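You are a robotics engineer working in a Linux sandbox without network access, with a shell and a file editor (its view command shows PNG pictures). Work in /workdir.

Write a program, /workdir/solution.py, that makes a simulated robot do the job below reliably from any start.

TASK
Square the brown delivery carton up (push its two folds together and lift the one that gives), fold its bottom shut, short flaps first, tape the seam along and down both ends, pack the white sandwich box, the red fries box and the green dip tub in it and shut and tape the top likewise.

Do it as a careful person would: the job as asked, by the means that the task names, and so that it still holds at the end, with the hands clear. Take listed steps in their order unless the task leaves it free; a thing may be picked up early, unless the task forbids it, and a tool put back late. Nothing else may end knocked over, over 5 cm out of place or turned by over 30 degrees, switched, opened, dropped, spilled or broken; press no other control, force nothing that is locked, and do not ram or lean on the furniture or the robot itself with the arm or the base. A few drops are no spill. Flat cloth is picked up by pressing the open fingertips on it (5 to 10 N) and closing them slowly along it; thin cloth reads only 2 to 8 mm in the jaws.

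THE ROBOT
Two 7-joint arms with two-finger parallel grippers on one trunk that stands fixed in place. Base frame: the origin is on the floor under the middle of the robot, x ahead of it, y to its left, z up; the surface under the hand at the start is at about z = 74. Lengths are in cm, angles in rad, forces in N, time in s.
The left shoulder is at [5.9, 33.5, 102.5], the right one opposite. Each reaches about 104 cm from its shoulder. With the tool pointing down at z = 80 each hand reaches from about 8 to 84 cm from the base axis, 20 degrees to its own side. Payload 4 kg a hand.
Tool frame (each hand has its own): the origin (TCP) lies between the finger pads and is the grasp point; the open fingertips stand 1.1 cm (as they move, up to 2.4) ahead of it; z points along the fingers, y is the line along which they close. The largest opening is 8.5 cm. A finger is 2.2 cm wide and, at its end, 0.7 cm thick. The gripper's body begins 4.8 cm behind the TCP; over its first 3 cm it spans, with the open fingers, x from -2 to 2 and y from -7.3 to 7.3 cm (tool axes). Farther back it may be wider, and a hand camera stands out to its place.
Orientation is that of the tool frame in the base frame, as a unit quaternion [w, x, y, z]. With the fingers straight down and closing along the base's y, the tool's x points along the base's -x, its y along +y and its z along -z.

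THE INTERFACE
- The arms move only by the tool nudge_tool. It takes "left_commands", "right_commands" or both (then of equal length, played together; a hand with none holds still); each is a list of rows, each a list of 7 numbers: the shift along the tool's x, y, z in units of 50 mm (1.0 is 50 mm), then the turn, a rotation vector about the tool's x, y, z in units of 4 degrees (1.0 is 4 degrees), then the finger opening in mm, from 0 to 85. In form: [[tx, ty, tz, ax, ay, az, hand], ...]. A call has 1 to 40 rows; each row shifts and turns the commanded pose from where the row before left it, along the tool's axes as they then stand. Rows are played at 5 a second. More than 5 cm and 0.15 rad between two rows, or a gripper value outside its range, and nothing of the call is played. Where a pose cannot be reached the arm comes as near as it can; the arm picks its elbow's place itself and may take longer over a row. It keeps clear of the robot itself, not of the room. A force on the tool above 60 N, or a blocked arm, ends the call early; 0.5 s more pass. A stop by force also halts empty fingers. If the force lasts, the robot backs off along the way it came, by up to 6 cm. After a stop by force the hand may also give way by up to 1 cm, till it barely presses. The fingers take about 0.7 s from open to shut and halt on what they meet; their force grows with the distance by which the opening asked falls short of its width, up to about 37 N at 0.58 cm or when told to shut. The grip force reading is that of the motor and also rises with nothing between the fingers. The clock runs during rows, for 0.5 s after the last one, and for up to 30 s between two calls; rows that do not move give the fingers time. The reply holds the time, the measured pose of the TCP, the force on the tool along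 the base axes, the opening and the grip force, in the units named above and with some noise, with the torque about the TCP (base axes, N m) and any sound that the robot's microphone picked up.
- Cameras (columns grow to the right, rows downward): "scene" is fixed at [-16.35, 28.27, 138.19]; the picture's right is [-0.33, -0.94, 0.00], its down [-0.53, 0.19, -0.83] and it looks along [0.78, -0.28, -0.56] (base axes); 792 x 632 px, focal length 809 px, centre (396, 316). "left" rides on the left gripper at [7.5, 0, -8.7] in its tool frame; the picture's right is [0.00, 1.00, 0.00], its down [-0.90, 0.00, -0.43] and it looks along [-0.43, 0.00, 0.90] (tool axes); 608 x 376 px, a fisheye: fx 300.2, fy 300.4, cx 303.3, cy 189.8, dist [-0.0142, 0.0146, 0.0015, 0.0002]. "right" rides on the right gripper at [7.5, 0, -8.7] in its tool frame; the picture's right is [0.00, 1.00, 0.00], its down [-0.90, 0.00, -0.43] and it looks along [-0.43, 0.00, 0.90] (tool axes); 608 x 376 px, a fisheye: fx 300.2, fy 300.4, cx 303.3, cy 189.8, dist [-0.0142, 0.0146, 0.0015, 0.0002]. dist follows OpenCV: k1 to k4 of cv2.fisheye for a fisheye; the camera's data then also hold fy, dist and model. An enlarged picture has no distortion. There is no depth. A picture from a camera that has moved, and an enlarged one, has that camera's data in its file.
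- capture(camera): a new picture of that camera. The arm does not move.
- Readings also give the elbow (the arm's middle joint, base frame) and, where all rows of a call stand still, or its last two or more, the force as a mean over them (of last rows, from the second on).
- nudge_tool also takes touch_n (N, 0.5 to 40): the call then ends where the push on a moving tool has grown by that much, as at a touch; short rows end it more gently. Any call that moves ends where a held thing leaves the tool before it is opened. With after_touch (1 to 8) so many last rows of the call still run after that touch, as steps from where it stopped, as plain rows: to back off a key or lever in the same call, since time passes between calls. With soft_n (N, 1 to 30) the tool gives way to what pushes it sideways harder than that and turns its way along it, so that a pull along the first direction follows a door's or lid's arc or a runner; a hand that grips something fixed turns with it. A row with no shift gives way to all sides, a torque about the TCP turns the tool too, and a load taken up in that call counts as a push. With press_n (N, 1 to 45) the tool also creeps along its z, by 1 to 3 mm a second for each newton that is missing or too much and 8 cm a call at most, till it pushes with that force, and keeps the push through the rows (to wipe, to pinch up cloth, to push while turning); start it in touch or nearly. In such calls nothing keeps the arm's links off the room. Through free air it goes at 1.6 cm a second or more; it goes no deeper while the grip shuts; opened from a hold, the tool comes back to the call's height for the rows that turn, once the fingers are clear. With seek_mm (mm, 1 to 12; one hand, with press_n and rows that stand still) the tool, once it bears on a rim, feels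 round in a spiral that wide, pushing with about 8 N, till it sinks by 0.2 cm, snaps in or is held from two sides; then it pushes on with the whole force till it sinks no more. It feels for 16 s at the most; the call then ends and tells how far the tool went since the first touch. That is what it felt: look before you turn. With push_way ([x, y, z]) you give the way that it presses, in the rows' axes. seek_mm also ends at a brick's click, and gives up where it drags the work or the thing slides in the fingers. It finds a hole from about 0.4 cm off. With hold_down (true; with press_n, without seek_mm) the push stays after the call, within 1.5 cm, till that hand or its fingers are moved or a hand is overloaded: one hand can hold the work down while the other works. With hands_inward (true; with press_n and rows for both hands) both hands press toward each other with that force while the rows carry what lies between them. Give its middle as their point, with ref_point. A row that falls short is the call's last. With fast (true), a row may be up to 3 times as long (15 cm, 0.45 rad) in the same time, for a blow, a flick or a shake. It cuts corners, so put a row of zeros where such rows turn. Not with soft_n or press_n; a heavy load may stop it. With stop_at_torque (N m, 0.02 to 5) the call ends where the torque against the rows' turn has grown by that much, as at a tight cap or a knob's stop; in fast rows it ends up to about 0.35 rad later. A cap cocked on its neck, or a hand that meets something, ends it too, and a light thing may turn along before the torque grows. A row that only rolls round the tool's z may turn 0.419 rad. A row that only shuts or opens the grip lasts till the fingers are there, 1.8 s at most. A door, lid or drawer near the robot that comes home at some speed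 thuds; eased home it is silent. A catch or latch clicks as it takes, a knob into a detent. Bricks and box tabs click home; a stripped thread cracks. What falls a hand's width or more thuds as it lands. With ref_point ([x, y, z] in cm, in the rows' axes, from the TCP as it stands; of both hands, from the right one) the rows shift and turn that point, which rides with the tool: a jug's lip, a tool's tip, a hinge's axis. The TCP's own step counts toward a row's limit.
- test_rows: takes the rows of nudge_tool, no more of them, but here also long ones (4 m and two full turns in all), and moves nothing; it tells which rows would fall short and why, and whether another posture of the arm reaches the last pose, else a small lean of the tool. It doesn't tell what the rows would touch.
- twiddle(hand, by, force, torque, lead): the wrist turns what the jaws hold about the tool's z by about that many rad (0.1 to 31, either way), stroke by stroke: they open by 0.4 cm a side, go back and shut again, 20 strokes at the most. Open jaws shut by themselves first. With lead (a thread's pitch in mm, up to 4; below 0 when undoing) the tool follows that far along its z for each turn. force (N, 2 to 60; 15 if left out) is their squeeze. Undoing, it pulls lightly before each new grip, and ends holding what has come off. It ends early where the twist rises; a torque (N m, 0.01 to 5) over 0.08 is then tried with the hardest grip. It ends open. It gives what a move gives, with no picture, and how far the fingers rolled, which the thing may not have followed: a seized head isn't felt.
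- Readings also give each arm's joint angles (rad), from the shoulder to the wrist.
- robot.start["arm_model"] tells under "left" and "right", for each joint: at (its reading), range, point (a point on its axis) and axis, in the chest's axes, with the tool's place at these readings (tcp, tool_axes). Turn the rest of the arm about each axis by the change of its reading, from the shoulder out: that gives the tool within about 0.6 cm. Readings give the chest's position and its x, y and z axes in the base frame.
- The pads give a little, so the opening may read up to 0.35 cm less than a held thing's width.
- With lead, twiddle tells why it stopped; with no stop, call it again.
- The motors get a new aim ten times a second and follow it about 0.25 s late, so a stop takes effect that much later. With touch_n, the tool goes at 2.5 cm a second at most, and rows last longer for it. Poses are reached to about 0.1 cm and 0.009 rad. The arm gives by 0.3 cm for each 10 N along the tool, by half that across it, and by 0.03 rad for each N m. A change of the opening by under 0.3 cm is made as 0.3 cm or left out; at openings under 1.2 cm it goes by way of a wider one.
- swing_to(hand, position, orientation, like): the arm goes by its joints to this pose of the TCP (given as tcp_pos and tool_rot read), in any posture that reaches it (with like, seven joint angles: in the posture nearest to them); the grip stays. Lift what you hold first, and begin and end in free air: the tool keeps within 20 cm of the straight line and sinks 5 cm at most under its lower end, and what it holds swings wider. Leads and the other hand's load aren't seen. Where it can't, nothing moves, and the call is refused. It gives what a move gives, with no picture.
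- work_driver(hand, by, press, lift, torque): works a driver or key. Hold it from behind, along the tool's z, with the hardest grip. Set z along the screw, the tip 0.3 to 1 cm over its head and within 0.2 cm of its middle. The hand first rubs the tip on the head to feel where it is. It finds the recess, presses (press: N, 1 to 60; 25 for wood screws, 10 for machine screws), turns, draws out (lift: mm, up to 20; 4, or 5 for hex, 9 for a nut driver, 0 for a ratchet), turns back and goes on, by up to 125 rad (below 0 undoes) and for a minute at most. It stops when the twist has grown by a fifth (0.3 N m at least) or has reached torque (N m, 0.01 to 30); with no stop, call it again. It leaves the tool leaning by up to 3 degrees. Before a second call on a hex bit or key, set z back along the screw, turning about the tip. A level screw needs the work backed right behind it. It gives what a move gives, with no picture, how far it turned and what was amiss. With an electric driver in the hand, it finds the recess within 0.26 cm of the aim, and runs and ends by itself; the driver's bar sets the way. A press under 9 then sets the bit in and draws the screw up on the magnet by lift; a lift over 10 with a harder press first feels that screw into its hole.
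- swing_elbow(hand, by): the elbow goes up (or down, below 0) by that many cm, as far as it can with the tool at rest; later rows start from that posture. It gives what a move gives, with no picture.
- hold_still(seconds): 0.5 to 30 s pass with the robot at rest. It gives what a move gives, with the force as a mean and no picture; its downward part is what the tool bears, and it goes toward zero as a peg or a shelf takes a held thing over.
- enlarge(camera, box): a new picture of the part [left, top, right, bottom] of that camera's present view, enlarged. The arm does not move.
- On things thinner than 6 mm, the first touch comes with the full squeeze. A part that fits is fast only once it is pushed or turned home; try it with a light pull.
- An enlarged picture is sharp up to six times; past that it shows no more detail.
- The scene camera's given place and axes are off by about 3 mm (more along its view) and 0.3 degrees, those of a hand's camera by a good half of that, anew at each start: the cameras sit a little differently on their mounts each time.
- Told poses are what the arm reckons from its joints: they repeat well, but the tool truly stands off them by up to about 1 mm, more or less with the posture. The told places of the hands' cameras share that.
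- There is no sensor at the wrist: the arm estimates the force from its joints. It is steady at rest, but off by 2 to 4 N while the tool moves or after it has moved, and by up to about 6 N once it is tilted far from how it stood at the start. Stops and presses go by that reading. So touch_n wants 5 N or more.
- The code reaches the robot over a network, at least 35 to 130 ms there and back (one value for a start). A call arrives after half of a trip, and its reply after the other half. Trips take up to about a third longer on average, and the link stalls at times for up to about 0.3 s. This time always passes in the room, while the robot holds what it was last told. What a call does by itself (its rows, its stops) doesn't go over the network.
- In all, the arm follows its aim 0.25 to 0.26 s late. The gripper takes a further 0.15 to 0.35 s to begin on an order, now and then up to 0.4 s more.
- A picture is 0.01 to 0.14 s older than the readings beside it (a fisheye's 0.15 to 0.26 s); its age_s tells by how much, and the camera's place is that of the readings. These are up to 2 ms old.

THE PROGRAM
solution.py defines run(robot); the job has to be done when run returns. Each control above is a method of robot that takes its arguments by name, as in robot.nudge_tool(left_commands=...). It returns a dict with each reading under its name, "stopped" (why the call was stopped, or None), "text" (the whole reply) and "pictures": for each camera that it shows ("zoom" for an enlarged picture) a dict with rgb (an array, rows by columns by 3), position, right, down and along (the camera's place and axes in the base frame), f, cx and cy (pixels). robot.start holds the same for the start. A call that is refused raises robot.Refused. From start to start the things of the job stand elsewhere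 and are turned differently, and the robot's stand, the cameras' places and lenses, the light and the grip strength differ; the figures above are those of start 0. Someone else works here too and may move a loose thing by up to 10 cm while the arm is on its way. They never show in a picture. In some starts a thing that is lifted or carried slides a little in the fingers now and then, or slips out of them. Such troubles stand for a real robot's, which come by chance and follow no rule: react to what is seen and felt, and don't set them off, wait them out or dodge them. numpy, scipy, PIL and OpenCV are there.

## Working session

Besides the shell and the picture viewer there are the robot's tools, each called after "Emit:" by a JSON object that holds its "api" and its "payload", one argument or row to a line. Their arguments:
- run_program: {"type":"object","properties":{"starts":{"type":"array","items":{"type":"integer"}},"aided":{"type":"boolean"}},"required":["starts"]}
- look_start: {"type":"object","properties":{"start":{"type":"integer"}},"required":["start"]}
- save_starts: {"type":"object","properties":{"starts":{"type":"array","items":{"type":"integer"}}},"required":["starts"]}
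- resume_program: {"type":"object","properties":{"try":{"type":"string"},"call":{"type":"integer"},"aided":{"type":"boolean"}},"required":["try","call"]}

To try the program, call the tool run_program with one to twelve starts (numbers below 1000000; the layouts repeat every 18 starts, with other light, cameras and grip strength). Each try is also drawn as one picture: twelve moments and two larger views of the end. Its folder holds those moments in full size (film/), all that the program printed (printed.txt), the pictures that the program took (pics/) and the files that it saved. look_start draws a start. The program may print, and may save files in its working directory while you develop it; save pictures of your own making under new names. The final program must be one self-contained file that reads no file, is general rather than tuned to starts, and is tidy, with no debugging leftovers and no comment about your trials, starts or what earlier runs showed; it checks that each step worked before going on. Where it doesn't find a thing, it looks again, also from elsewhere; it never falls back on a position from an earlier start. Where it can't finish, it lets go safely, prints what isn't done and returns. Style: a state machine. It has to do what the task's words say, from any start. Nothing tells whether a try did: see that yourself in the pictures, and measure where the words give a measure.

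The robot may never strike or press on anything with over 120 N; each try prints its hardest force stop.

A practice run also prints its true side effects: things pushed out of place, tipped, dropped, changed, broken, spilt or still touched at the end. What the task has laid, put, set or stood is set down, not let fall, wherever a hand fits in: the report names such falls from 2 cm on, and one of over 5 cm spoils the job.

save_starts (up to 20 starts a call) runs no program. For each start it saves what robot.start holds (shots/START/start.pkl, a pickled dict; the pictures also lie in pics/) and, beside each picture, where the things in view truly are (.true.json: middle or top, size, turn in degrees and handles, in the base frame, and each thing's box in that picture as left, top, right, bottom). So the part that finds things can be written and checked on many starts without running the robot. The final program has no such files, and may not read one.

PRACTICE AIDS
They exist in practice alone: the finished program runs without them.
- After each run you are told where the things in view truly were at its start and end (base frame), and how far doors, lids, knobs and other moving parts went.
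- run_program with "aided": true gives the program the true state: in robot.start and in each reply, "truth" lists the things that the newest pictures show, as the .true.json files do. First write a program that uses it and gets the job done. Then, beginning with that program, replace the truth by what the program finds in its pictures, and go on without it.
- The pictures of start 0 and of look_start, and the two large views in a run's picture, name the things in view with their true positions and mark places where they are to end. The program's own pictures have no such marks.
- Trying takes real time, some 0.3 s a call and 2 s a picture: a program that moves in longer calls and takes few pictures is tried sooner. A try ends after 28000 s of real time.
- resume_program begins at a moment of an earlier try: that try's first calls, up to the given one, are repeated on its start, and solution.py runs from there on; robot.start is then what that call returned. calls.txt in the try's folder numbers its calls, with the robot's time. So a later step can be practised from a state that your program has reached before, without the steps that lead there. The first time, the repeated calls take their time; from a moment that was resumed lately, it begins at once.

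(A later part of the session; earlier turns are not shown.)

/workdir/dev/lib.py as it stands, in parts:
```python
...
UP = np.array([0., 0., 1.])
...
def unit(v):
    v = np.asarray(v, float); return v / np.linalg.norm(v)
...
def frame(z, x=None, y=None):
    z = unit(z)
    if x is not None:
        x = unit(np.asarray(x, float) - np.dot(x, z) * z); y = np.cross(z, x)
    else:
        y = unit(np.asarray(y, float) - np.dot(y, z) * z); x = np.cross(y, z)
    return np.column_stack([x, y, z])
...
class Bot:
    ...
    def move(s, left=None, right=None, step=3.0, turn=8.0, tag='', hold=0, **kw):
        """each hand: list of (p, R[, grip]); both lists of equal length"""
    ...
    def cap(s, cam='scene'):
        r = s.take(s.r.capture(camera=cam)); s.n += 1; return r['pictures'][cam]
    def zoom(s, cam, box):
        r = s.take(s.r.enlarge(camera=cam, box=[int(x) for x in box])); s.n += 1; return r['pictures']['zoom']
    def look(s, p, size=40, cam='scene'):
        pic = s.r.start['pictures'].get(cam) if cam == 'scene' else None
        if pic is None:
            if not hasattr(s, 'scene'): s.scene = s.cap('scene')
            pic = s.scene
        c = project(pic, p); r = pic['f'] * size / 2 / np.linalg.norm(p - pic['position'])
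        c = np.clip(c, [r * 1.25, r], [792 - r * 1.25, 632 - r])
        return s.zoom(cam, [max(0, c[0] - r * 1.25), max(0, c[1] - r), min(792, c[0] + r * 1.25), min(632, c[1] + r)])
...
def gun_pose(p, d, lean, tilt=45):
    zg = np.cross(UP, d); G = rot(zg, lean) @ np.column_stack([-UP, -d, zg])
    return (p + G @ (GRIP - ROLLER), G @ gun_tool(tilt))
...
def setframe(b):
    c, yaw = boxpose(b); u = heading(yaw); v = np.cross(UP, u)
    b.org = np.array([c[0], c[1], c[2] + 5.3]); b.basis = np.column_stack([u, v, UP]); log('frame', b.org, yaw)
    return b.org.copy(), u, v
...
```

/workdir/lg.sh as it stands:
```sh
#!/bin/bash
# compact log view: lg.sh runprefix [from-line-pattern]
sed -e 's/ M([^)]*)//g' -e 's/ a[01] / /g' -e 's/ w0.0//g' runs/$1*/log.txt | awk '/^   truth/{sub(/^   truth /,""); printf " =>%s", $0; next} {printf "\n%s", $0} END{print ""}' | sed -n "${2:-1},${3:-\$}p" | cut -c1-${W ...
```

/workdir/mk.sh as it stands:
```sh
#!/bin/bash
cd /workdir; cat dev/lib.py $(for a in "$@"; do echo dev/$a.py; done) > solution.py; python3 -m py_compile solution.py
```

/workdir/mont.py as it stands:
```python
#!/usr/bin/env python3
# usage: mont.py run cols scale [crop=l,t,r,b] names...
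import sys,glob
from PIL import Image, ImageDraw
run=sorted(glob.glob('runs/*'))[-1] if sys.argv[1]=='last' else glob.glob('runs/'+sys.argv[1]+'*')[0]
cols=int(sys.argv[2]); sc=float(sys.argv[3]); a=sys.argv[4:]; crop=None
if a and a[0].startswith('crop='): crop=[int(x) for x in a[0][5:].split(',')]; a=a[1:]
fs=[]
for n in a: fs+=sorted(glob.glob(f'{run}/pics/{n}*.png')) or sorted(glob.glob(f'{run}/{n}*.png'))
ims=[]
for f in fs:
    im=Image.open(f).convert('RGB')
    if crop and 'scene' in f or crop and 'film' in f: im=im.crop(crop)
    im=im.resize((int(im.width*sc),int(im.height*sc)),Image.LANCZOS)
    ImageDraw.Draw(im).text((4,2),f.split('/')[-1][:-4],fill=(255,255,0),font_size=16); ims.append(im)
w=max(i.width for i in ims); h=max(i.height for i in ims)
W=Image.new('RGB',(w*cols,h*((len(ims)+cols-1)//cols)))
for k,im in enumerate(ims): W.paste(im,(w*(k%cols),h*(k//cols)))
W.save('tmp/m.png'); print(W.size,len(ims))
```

View /workdir/tmp/m.png

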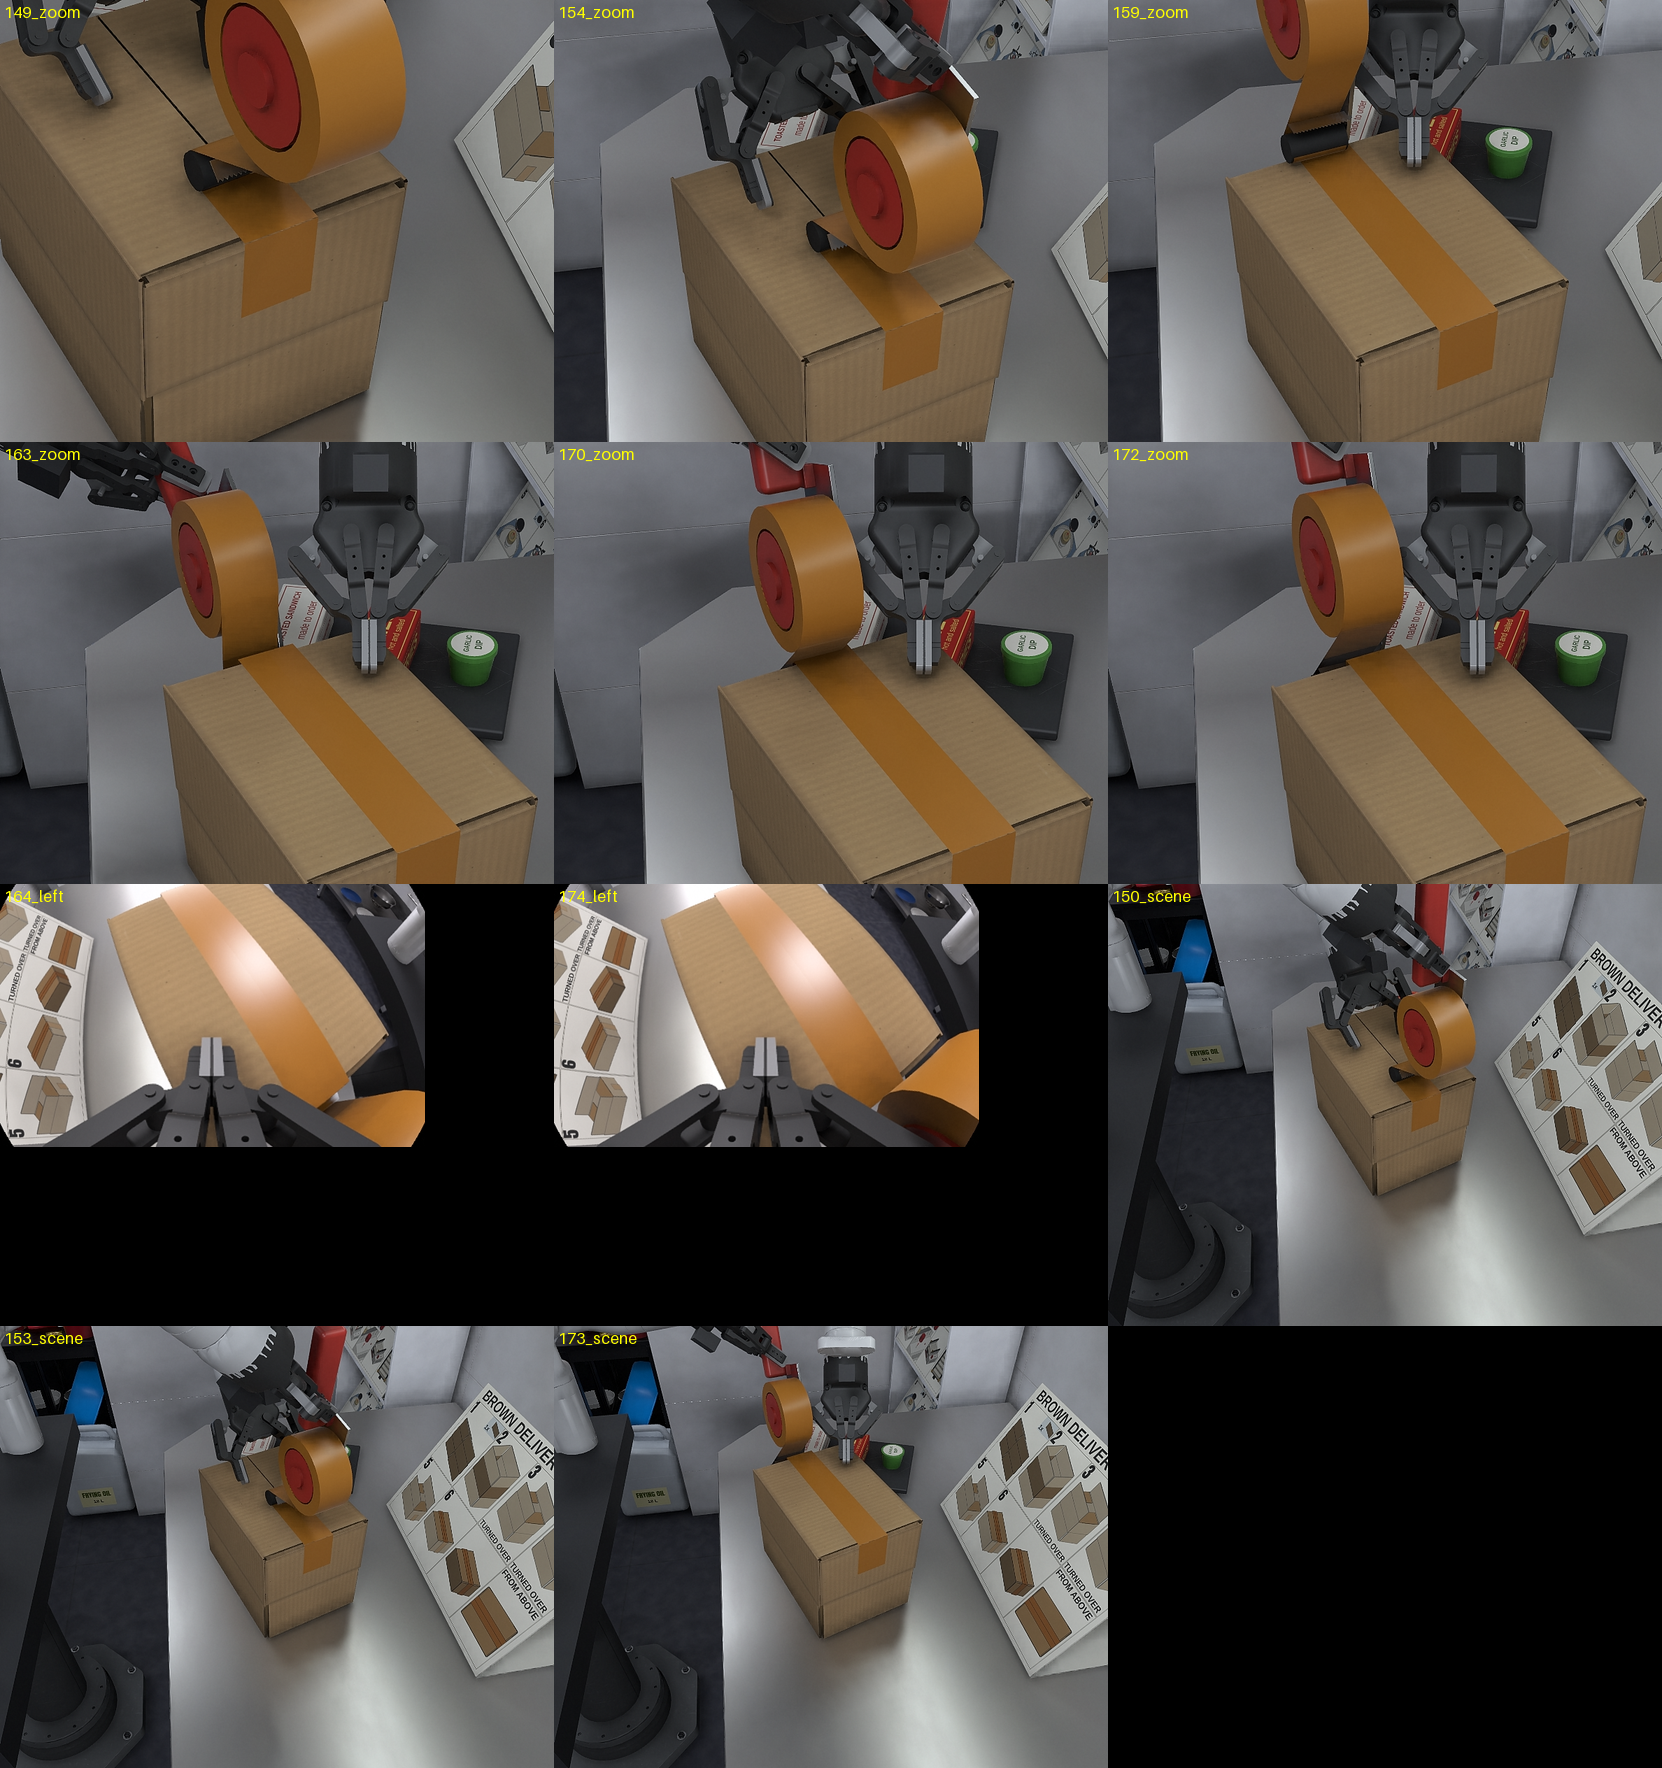

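```bash
cd /workdir; tail -1 runs/021_start12/calls.txt
cat > dev/exp16.py <<'EOF'
def run(robot):
    b = Bot(robot); b.cap()
    c, u, v = setframe(b); b.grip = dict(left=0, right=0)
    G = lambda x, h, lean: gun_pose(c + x * u + h * UP, -u, lean)
    b.move(right=[G(-17, 5, 24), G(20, 8, 0)], step=3)
    b.move(left=(b.cmd['left'][0] + 8 * UP, None))
    z = unit(u - .6 * UP); R = frame(z, x=UP)
    b.move(left=[(c - 22 * u + 8 * UP, None), (c - 24 * u + 2 * UP, R, 85)], hold=3)
    b.cap('left'); b.zoom('left', [200, 40, 420, 260])
    z = unit(u - .6 * UP + .7 * v); R = frame(z, x=UP)
    b.move(left=[(c - 20 * u + 2 * UP - 9 * v, R, 85)], hold=3)
    b.cap('left'); b.zoom('left', [200, 40, 420, 260])
    b.look(c - 12 * u, 14)
EOF
./mk.sh exp16
```

```text
136 345.1 s capture
```

Emit:
{"api": "resume_program", "payload": {
  "try": "021_start12",
  "call": 136,
  "aided": true
}}

```text
start 12: the program ran to its end; ended at 358 s after 11 calls; force stops 0; side effects: order gun is still touched; picture: runs/022_start12/film.png
truly, at the start (base frame, cm): brown delivery carton middle [58.5, -17.5, 74.2], turned -90.0 degrees; white sandwich box middle [61.9, 16.9, 77.3], turned 70.0 degrees; brown delivery carton inside top [54.0, -17.5, 82.8], turned -90.0 degrees; red fries box middle [70.8, 13.4, 77.2], turned 65.0 degrees; green dip tub middle [79.1, 10.1, 77.1], turned 68.0 degrees; brown delivery carton back bottom flap middle [49.1, -34.5, 75.2], turned to 0.0 degrees (shut 90.0, open 0.0); brown delivery carton right bottom flap middle [49.5, -38.0, 74.5], turned to -0.0 degrees (shut 90.0, open 0.0); brown delivery carton back wall middle [58.5, -34.5, 75.2], turned to 178.0 degrees (shut 90.0, open 0.0); brown delivery carton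 front bottom flap middle [49.1, -17.5, 74.2], turned to 0.0 degrees (shut 90.0, open 0.0); brown delivery carton right wall middle [58.5, -38.0, 74.5], turned to 2.0 degrees (shut 90.0, open 0.0); brown delivery carton left bottom flap middle [49.5, -14.0, 74.9], turned to 0.0 degrees (shut 90.0, open 0.0); black order board middle [70.3, 13.6, 74.6], turned 68.0 degrees; brown delivery carton left wall middle [58.5, -14.0, 74.9], turned to 2.0 degrees (shut 90.0, open 0.0); brown delivery carton back top flap middle [67.9, -34.5, 75.2], turned to 0.0 degrees (shut 90.0, open 0.0); brown delivery carton right top flap middle [67.5, -38.0, 74.5], turned to -0.0 degrees (shut 90.0, open 0.0); brown delivery carton front top flap middle [67.9, -17.5, 74.2], turned to 0.0 degrees (shut 90.0, open 0.0)
truly, at the end (base frame, cm): brown delivery carton middle [51.7, -22.9, 87.6], turned -72.0 degrees; white sandwich box middle [62.0, 17.1, 77.3], turned 70.0 degrees; brown delivery carton inside top [60.0, -20.2, 92.1], turned -72.0 degrees; red fries box middle [70.8, 13.4, 77.2], turned 65.0 degrees; green dip tub middle [79.1, 10.1, 77.1], turned 68.0 degrees; red tape gun middle [67.6, -44.0, 115.2], turned -169.0 degrees; brown delivery carton left wall middle [56.2, -8.6, 87.6], turned to 89.9 degrees (shut 90.0, open 0.0); brown delivery carton left bottom flap middle [57.5, -12.7, 92.3], turned to 90.0 degrees (shut 90.0, open 0.0); brown delivery carton left top flap middle [56.2, -8.6, 78.7], turned to -0.0 degrees (shut 90.0, open 0.0); brown delivery carton front bottom flap middle [55.8, -21.6, 92.7], turned to 90.2 degrees (shut 90.0, open 0.0); brown delivery carton back bottom flap middle [64.1, -18.9, 92.7], turned to 90.3 degrees (shut 90.0, open 0.0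); brown delivery carton front top flap middle [51.8, -22.9, 78.3], turned to 0.7 degrees (shut 90.0, open 0.0); brown delivery carton back wall middle [68.2, -17.5, 87.6], turned to 90.1 degrees (shut 90.0, open 0.0); brown delivery carton right bottom flap middle [62.4, -27.7, 92.3], turned to 90.0 degrees (shut 90.0, open 0.0); brown delivery carton right wall middle [63.8, -31.8, 87.6], turned to 89.9 degrees (shut 90.0, open 0.0); black order board middle [70.3, 13.6, 74.6], turned 68.0 degrees
truly, parts that move: brown delivery carton back bottom flap turns from 90 (shut) to 0 (open) degrees: 0 at the start, 0 to 90.3 on the way, 90.3 at the end; brown delivery carton right bottom flap turns from 90 (shut) to 0 (open) degrees: -0 at the start, -0 to 90 on the way, 90 at the end; brown delivery carton back wall turns from 90 (shut) to 0 (open) degrees: 178 at the start, 90.1 to 178 on the way, 90.1 at the end; brown delivery carton front bottom flap turns from 90 (shut) to 0 (open) degrees: 0 at the start, 0 to 90.3 on the way, 90.2 at the end; brown delivery carton right wall turns from 90 (shut) to 0 (open) degrees: 2 at the start, 2 to 89.9 on the way, 89.9 at the end; brown delivery carton left bottom flap turns from 90 (shut) to 0 (open) degrees: 0 at the start, 0 to 90 on the way, 90 at the end; brown delivery carton left wall turns from 90 (shut) to 0 (open) degrees: 2 at the start, 2 to 89.9 on the way, 89.9 at the end; brown delivery carton back top flap turns from 90 (shut) to 0 (open) degrees: 0 at the start, 0 to 0.4 on the way, 0.4 at the end
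```

```bash
cd /workdir; W=300 ./lg.sh 022 | sed 's/lbf=90.0//; s/rbf=90.0//; s/lw=89.9//; s/tilt=90//'; ./mont.py 022 3 0.7 '*zoom' '*left'
```

```text
frame [ 60.   -20.25  92.9 ] -71.78857063943859
[2]  |r p(23.2 -0.1 28.1) e(0.0 -0.1 0.1) F(-2.1 -2.8 -3.1) w2.21
[3]  |l p(-6.7 6.1 8.8) e(0.1 -0.0 -1.5) F(1.6 -1.8 1.5)
[4]  |l p(-24.1 0.0 0.9) e(-0.1 0.0 -1.1) F(2.9 -2.7 0.1) w8.51
[7]  |l p(-20.0 -9.0 0.9) e(-0.0 -0.0 -1.1) a2 F(-1.1 -0.6 -2.9) w8.51
(1662, 884) 6
```

View /workdir/tmp/m.png

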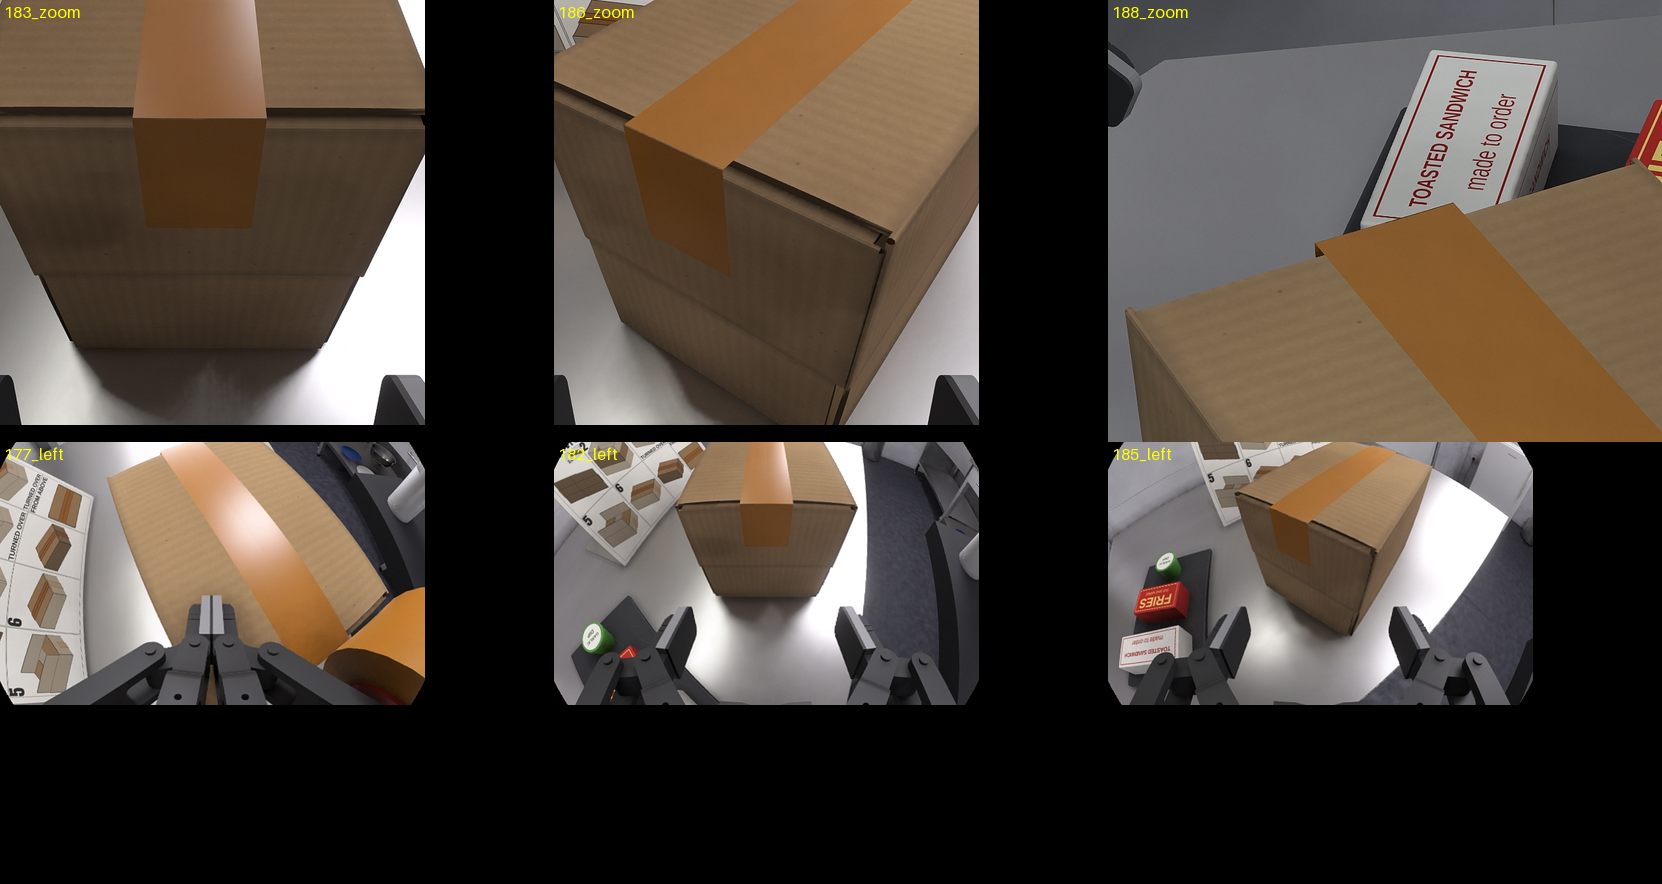

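```bash
cd /workdir; for f in exp5 exp6 exp7 exp8 exp11; do echo "#### $f"; cat dev/$f.py; done; python3 - <<'EOF'
import json
L=json.load(open('dev/layouts.json'))
print(type(L)); 
for k,v in (L.items() if isinstance(L,dict) else enumerate(L)):
    print(k, json.dumps(v)[:420]); break
EOF
```

```text
#### exp5
def go(b, h, way):
    s = best_posture(h, way, np.array(b.last[h + '_joint angles'])); log('plan', h, s)
    b.swing(h, *way[0][:2], like=s[1])
def run(robot):
    b = Bot(robot)
    c = b.truth['C']; O = np.array(c['centre']); O[2] = 74.
    a = np.radians(c['yaw']); u = np.array([np.cos(a), np.sin(a), 0]); v = np.cross(UP, u)
    b.org = O; b.basis = np.column_stack([u, v, UP])
    P = lambda x, y, z: O + x * u + y * v + z * UP
    famA = c['yaw'] > -70
    def L(x, z, t):
        R = rot(u, 25) @ rot(v, -t) @ frame(-UP, x=v); return (tip_pose(R, P(x, 0, z), u), R, 0)
    def Rr(x, z, t):
        R = rot(u, 45 if famA else 25) @ rot(v, t) @ frame(-UP, x=v); return (tip_pose(R, P(x, 0, z), -u), R, 0)
    t0 = -3 if famA else 10
    ths = list(range(15, 91, 5))
    sh = lambda t: 3 * np.clip((t - 25) / 65, 0, 1)
    pre = lambda t: np.interp(t, [15, 30, 50, 90], [1.2, .9, .3, .0])
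    lw = [L(-12 + sh(t) + .2, np.interp(t, [40, 90], [.45, .9]), np.interp(t, [15, 40, 90], [14, 16, 32])) for t in ths]
    rw = [Rr(12 + sh(t) + 17 * np.cos(np.radians(t)) - pre(t), .35 + 17 * np.sin(np.radians(t)), np.interp(t, [15, 90], [t0, 28])) for t in ths]
    go(b, 'left', [L(-13, 18, 12), L(-13, .4, 12)] + lw); go(b, 'right', [Rr(30, 14, t0), Rr(30, .9, t0)] + rw)
    b.move(left=[L(-13, 3, 12), L(-13, .42, 12)], right=[Rr(30, 3, t0), Rr(30, .9, t0)], step=2)
    b.move(left=L(-11.8, .42, 12), right=Rr(28.4, .9, t0), step=.3); b.state()
    b.move(left=lw[:2], right=rw[:2], step=.5); b.state()
    b.move(left=lw[2:5], right=rw[2:5], step=.8); b.state()
    b.move(left=lw[5:11], right=rw[5:11], step=.8); b.state()
    b.move(left=lw[11:], right=rw[11:], step=.8); b.state(); b.cap()
    for d in (2, 5, 9):
        b.move(right=(rw[-1][0] + d * u + .5 * UP, None), step=1); b.state()
    b.wait(2); b.state(); b.cap()
#### exp6
def go(b, h, way):
    s = best_posture(h, way, np.array(b.last[h + '_joint angles'])); log('plan', h, s and s[2:4])
    b.swing(h, *way[0][:2], like=s[1])
def run(robot):
    b = Bot(robot)
    c = b.truth['C']; O = np.array(c['centre']); O[2] = 74.
    a = np.radians(c['yaw']); u = np.array([np.cos(a), np.sin(a), 0]); v = np.cross(UP, u)
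    b.org = O; b.basis = np.column_stack([u, v, UP])
    P = lambda x, y, z: O + x * u + y * v + z * UP
    over = abs(O[0] - 58.5) < .2 and abs(O[1] + 17.5) < .2
    def L(x, z, t):
        R = rot(u, 25) @ rot(v, -t) @ frame(-UP, x=v); return (tip_pose(R, P(x, 0, z), u), R, 0)
    def Rr(x, z, t):
        R = rot(u, 25) @ rot(v, t) @ frame(-UP, x=v); return (tip_pose(R, P(x, 0, z), -u), R, 0)
    t0 = 10
    ths = list(range(15, 91, 5))
    sh = lambda t: 5 * np.clip((t - 25) / 65, 0, 1)
    pre = lambda t: np.interp(t, [15, 30, 50, 90], [1.2, .9, .3, .0])
    cs = lambda t: (np.cos(np.radians(t)), np.sin(np.radians(t)))
    lw = [L(-12 + sh(t) + .2, np.interp(t, [40, 90], [.45, .9]), np.interp(t, [15, 40, 90], [14, 16, 32])) for t in ths]
    rw = [Rr(12 + sh(t) + 17 * cs(t)[0] - pre(t), .35 + 17 * cs(t)[1], np.interp(t, [15, 90], [t0, 28])) for t in ths]
    go(b, 'left', [L(-13, 18, 12), L(-13, .4, 12)] + lw); go(b, 'right', [Rr(30, 14, t0), Rr(30, .9, t0)] + rw)
    b.move(left=[L(-13, 3, 12), L(-13, .42, 12)], right=[Rr(30, 3, t0), Rr(30, .9, t0)], step=2)
    b.move(left=L(-11.8, .42, 12), right=Rr(28.4, .9, t0), step=.3); b.state()
    b.move(left=lw[:2], right=rw[:2], step=.5); b.state()
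    b.move(left=lw[2:5], right=rw[2:5], step=.8); b.state()
    b.move(left=lw[5:11], right=rw[5:11], step=.8); b.state()
    b.move(left=lw[11:], right=rw[11:], step=.8); b.state()
    if over:
        def both(t, off=0):
            c, s = cs(t)
            return dict(left=L(-7 + 4 * c - .4 * s, .4 + 4 * s + .4 * c, np.interp(t, [90, 135], [45, 70])), right=Rr(17 + 14 * c + .4 * s + off, .4 + 14 * s - .4 * c, np.interp(t, [60, 90, 135], [50, 35, 20])))
        b.move(right=Rr(18.5, 17, 35), step=.5); b.move(right=Rr(18.5, 14.4, 35), step=.5); b.state()
        for t in (90, 100, 110, 120, 130, 135):
            b.move(**both(t), step=.6, hold=3, tag=str(t)); b.state()
        b.cap(); b.wait(10); b.state()
        for t in (125, 115, 105, 95, 85, 75, 65, 55, 45):
            b.move(right=both(t)['right'], step=.6, hold=3, tag=str(t)); b.state()
        b.move(right=(b.cmd['right'][0] + 6 * u, None)); b.state(); b.cap(); b.wait(10); b.state()
    else:
        b.move(right=[Rr(17.2, 18.2, 20), Rr(15, 17.6, 15)], step=.5); b.state()
        b.move(right=Rr(15, 17.2, 15), step=.3, hold=3); b.state()
        b.move(left=L(-9, 4, 32), step=1); b.state(); b.cap()
        t = b.truth['C left bottom flap']; H = np.array(t['pivot']); log(t)
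        R = frame(.55 * u + .6 * v - .6 * UP, x=UP)
        def F(ph, r=6.):
            c, s = cs(ph); d = -v * c + u * s; n = u * c + v * s
            return (tip_pose(R, H + r * d - .2 * n, n), R, 0)
        b.move(left=[(F(-25)[0] - 5 * u + 3 * UP, R), F(-25)], step=2); b.state()
        last = -20
        for top in (45, 90, 110, 135):
            b.move(left=[F(p) for p in np.arange(last, top + 1, 5)], step=.8, hold=3, tag=f'to {top}'); b.state(); b.cap()
            b.move(left=[F(p) for p in np.arange(top, -1, -5)], step=.8, hold=3); b.state()
            last = 0
        b.cap(); b.wait(10); b.state()
#### exp7
def boxpose(b):
    t = b.truth; l, r = np.array(t['C left wall']['centre']), np.array(t['C right wall']['centre'])
    return (l + r) / 2, np.degrees(np.arctan2(*(r - l)[1::-1]))
def tip(b, c0, yaw0, c1, yaw1, first=True):
    def at(f, z, gap):
        c = c0 + (c1 - c0) * f; c[2] = z; u = heading(yaw0 + (yaw1 - yaw0) * f); v = np.cross(UP, u)
        Rl = frame(u * .55 + v * .25 - UP * .8, x=rot(UP, -20) @ v)
        return touch_pose(Rl, c - (12.4 + gap) * u, u), (*squeeze_pose(c, u, 1, 65, 42, 45 - 90 * f, 12.4 + gap), 60)
    fs = np.linspace(0, 1, 13); ph = np.radians(90 * fs)
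    a0, a1 = c0[2] - 74, c1[2] - 74
    zs = 74 + np.maximum(a0 * np.cos(ph) + a1 * np.sin(ph), 0) + 1.2
    way = [at(f, z, -.5) for f, z in zip(fs, zs)]
    pre = [at(0, c0[2] + 16, 3), at(0, c0[2], 3)]
    for i, h in enumerate(('left', 'right')): go(b, h, [w[i] for w in pre + way])
    def run_(ws, **kw): b.move(left=[w[0] for w in ws], right=[w[1] for w in ws], **kw)
    run_(pre, step=2); run_([at(0, c0[2], -.5)], step=.4, hold=3); b.state()
    run_(way[:7], step=1, turn=4); b.state(); b.cap()
    run_(way[7:], step=1, turn=4); b.state()
    run_([at(1, c1[2] + .1, -.5)], step=.3, hold=2); b.state()
    run_([at(1, c1[2] + .1, 3)], step=.5); run_([at(1, c1[2] + 16, 4)], step=3); b.cap(); b.state()
def run(robot):
    b = Bot(robot); b.cap()
    b.move(left=(b.cmd['left'][0] + [0, 5, 5], None), right=(b.cmd['right'][0] + [0, 0, 8], None))
    b.move(left=(b.cmd['left'][0] + [0, 3, 12], None))
    c0, yaw0 = boxpose(b); log(c0, yaw0)
    c1 = np.array([60, -20, 87.6]); b.org = np.array([60, -20, 74.]); u = heading(-72); v = np.cross(UP, u); b.basis = np.column_stack([u, v, UP])
    tip(b, c0, yaw0, c1, -72)
    for k, t in b.truth.items():
        if k.startswith('C'): log(t)
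    c, yaw = boxpose(b); u = heading(yaw); v = np.cross(UP, u); top = 92.3
    def S(side, ph, r=6.3):
        cc, s = cs(ph); n = -side * u; d = UP * cc + n * s; m = n * cc - UP * s
        H = np.array([c[0], c[1], top]) + side * 12.15 * u
        lc, ls = cs(np.interp(ph, [0, 90, 130], [35, 20, 5]))
        R = rot(u, 20) @ frame(-UP * lc + n * ls, y=side * v)
        return touch_pose(R, H + r * d - .2 * m, m)
    ph = list(range(-15, 131, 5))
    for h, sd in (('left', -1), ('right', 1)): go(b, h, [(S(sd, -15)[0] + 5 * UP, S(sd, -15)[1])] + [S(sd, p) for p in ph])
    def both(ps, **kw): b.move(left=[S(-1, p) for p in ps], right=[S(1, p) for p in ps], **kw); b.state()
    both([-15], step=2)
    both(range(-10, 46, 5), hold=2); both(range(50, 91, 5), hold=2); b.cap()
    both(range(85, 29, -5), hold=2)
    both(range(35, 131, 5), hold=2); b.cap()
    both(range(125, 59, -5), hold=2); b.cap()
#### exp8
def run(robot):
    b = Bot(robot); b.cap()
    c, u, v = setframe(b)
    def S(side, ph, r=6.3):
        cc, s = cs(ph); n = -side * u; d = UP * cc + n * s; m = n * cc - UP * s
        H = c - .6 * UP + side * 12.15 * u
        lc, ls = cs(np.interp(ph, [0, 90, 130], [25, 20, 12]))
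        R = rot(u, 15) @ frame(-UP * lc + n * ls, x=side * u)
        return touch_pose(R, H + r * d - .2 * m, m)
    ph = list(range(-15, 131, 5))
    for h, sd in (('left', -1), ('right', 1)): go(b, h, [(S(sd, -15)[0] + 5 * UP, S(sd, -15)[1])] + [S(sd, p) for p in ph])
    def both(ps, **kw): b.move(left=[S(-1, p) for p in ps], right=[S(1, p) for p in ps], **kw); b.state()
    both([-15], step=2)
    both(range(-10, 131, 10), hold=2); b.cap()
    both(range(120, 49, -10), hold=2)
    both(range(60, 131, 10), hold=2); b.wait(10); b.state()
    both(range(120, 49, -10), hold=2)
    both(range(60, 131, 10), hold=2); b.wait(30); b.state()
    both(range(120, 49, -10), hold=2)
    b.move(left=(b.cmd['left'][0] + 12 * UP - 6 * u, None), right=(b.cmd['right'][0] + 12 * UP + 6 * u, None)); b.cap(); b.state()
    def Lg(side, ph, r=6.3):
        cc, s = cs(ph); n = -side * v; d = UP * cc + n * s; m = n * cc - UP * s
        H = c - .2 * UP + side * 8.7 * v
        if side > 0: R = rot(u, -5) @ rot(v, -45) @ frame(-UP, x=u)
        else: R = rot(u, 20) @ rot(v, 25) @ frame(-UP, x=u)
        return touch_pose(R, H + r * d - .2 * m, m)
    for h, sd in (('left', 1), ('right', -1)): go(b, h, [(Lg(sd, -20)[0] + 7 * UP, Lg(sd, -20)[1])] + [Lg(sd, p) for p in range(-20, 91, 10)])
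    def both(ps, **kw): b.move(left=[Lg(1, p) for p in ps], right=[Lg(-1, p) for p in ps], **kw); b.state()
    both([-20], step=2)
    both(range(-10, 31, 10), hold=2); both(range(40, 61, 10), hold=2); b.cap(); both(range(70, 91, 10), hold=2); b.cap()
    both([93], hold=2); b.wait(20); b.state()
    both(range(80, 29, -10), hold=2); b.cap(); b.wait(10); b.state()
#### exp11
def run(robot):
    b = Bot(robot); b.cap()
    c, u, v = setframe(b)
    Rh = rot(u, 10) @ frame(-UP, x=v)
    Hd = lambda h: (c + 5.7 * v + h * UP - 1.1 * Rh[:, 2], Rh, 85)
    def Lg(side, ph, grip, back=0, r=6.6):
        cc, s = cs(ph); n = -side * v; d = UP * cc + n * s
        H = c - .2 * UP + side * 8.7 * v; g, gs = cs(15)
        R = frame(u * g - d * gs, x=d)
        return (H + r * d - (11.8 + back) * u, R, grip)
    go(b, 'left', [Lg(-1, 0, 40, 7)] + [Lg(-1, p, 0) for p in range(0, 80, 10)] + [Lg(1, p, 0) for p in range(0, 80, 10)])
    go(b, 'right', [Hd(12), Hd(-1.5)])
    b.move(left=Lg(-1, 0, 40, 7), right=Hd(12), hold=3); b.cap('left')
    b.move(left=Lg(-1, 0, 40), step=2); b.move(left=Lg(-1, 0, 0)); b.state()
    b.move(right=[Hd(3), Hd(-1.5)], step=1.5, hold=2); b.state(); b.cap()
    for ps in (range(5, 16, 5), range(20, 46, 5)):
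        b.move(left=[Lg(-1, p, 0) for p in ps], hold=2); b.state()
    b.cap()
    b.move(right=[Hd(12), (Hd(14)[0] + 10 * u, None)], step=2); b.state()
    b.move(left=[Lg(-1, p, 0) for p in range(50, 76, 5)], hold=25); b.state(); b.cap()
    b.move(left=[Lg(-1, p, 0) for p in range(70, 39, -5)]); b.move(left=Lg(-1, 40, 30), hold=2); b.move(left=Lg(-1, 40, 40, 6)); b.state()
    c, u, v = setframe(b)
    b.move(left=[Lg(1, 0, 40, 6), Lg(1, 0, 40)], step=2); b.move(left=Lg(1, 0, 0)); b.state(); b.cap()
    b.move(left=[Lg(1, p, 0) for p in range(5, 76, 5)], hold=25); b.state()
    b.move(left=[Lg(1, p, 0) for p in range(70, 39, -5)]); b.move(left=Lg(1, 40, 30), hold=2); b.move(left=Lg(1, 40, 40, 6)); b.state(); b.cap()
<class 'dict'>
0 {"brown delivery carton": {"name": "brown delivery carton", "centre": [59.9, -4.4, 74.2], "size": [24.0, 10.1, 0.4], "yaw": -61.0, "tilt": 0, "foot_top_z": [74.0, 74.3], "box": [138, 137, 180, 195]}, "white sandwich box": {"name": "white sandwich box", "centre": [51.8, 20.3, 77.3], "size": [13.5, 5.6, 4.3], "yaw": -159.0, "tilt": 0, "foot_top_z": [75.2, 79.5], "box": [196, 100, 283, 215]}, "brown delivery carton insi
```

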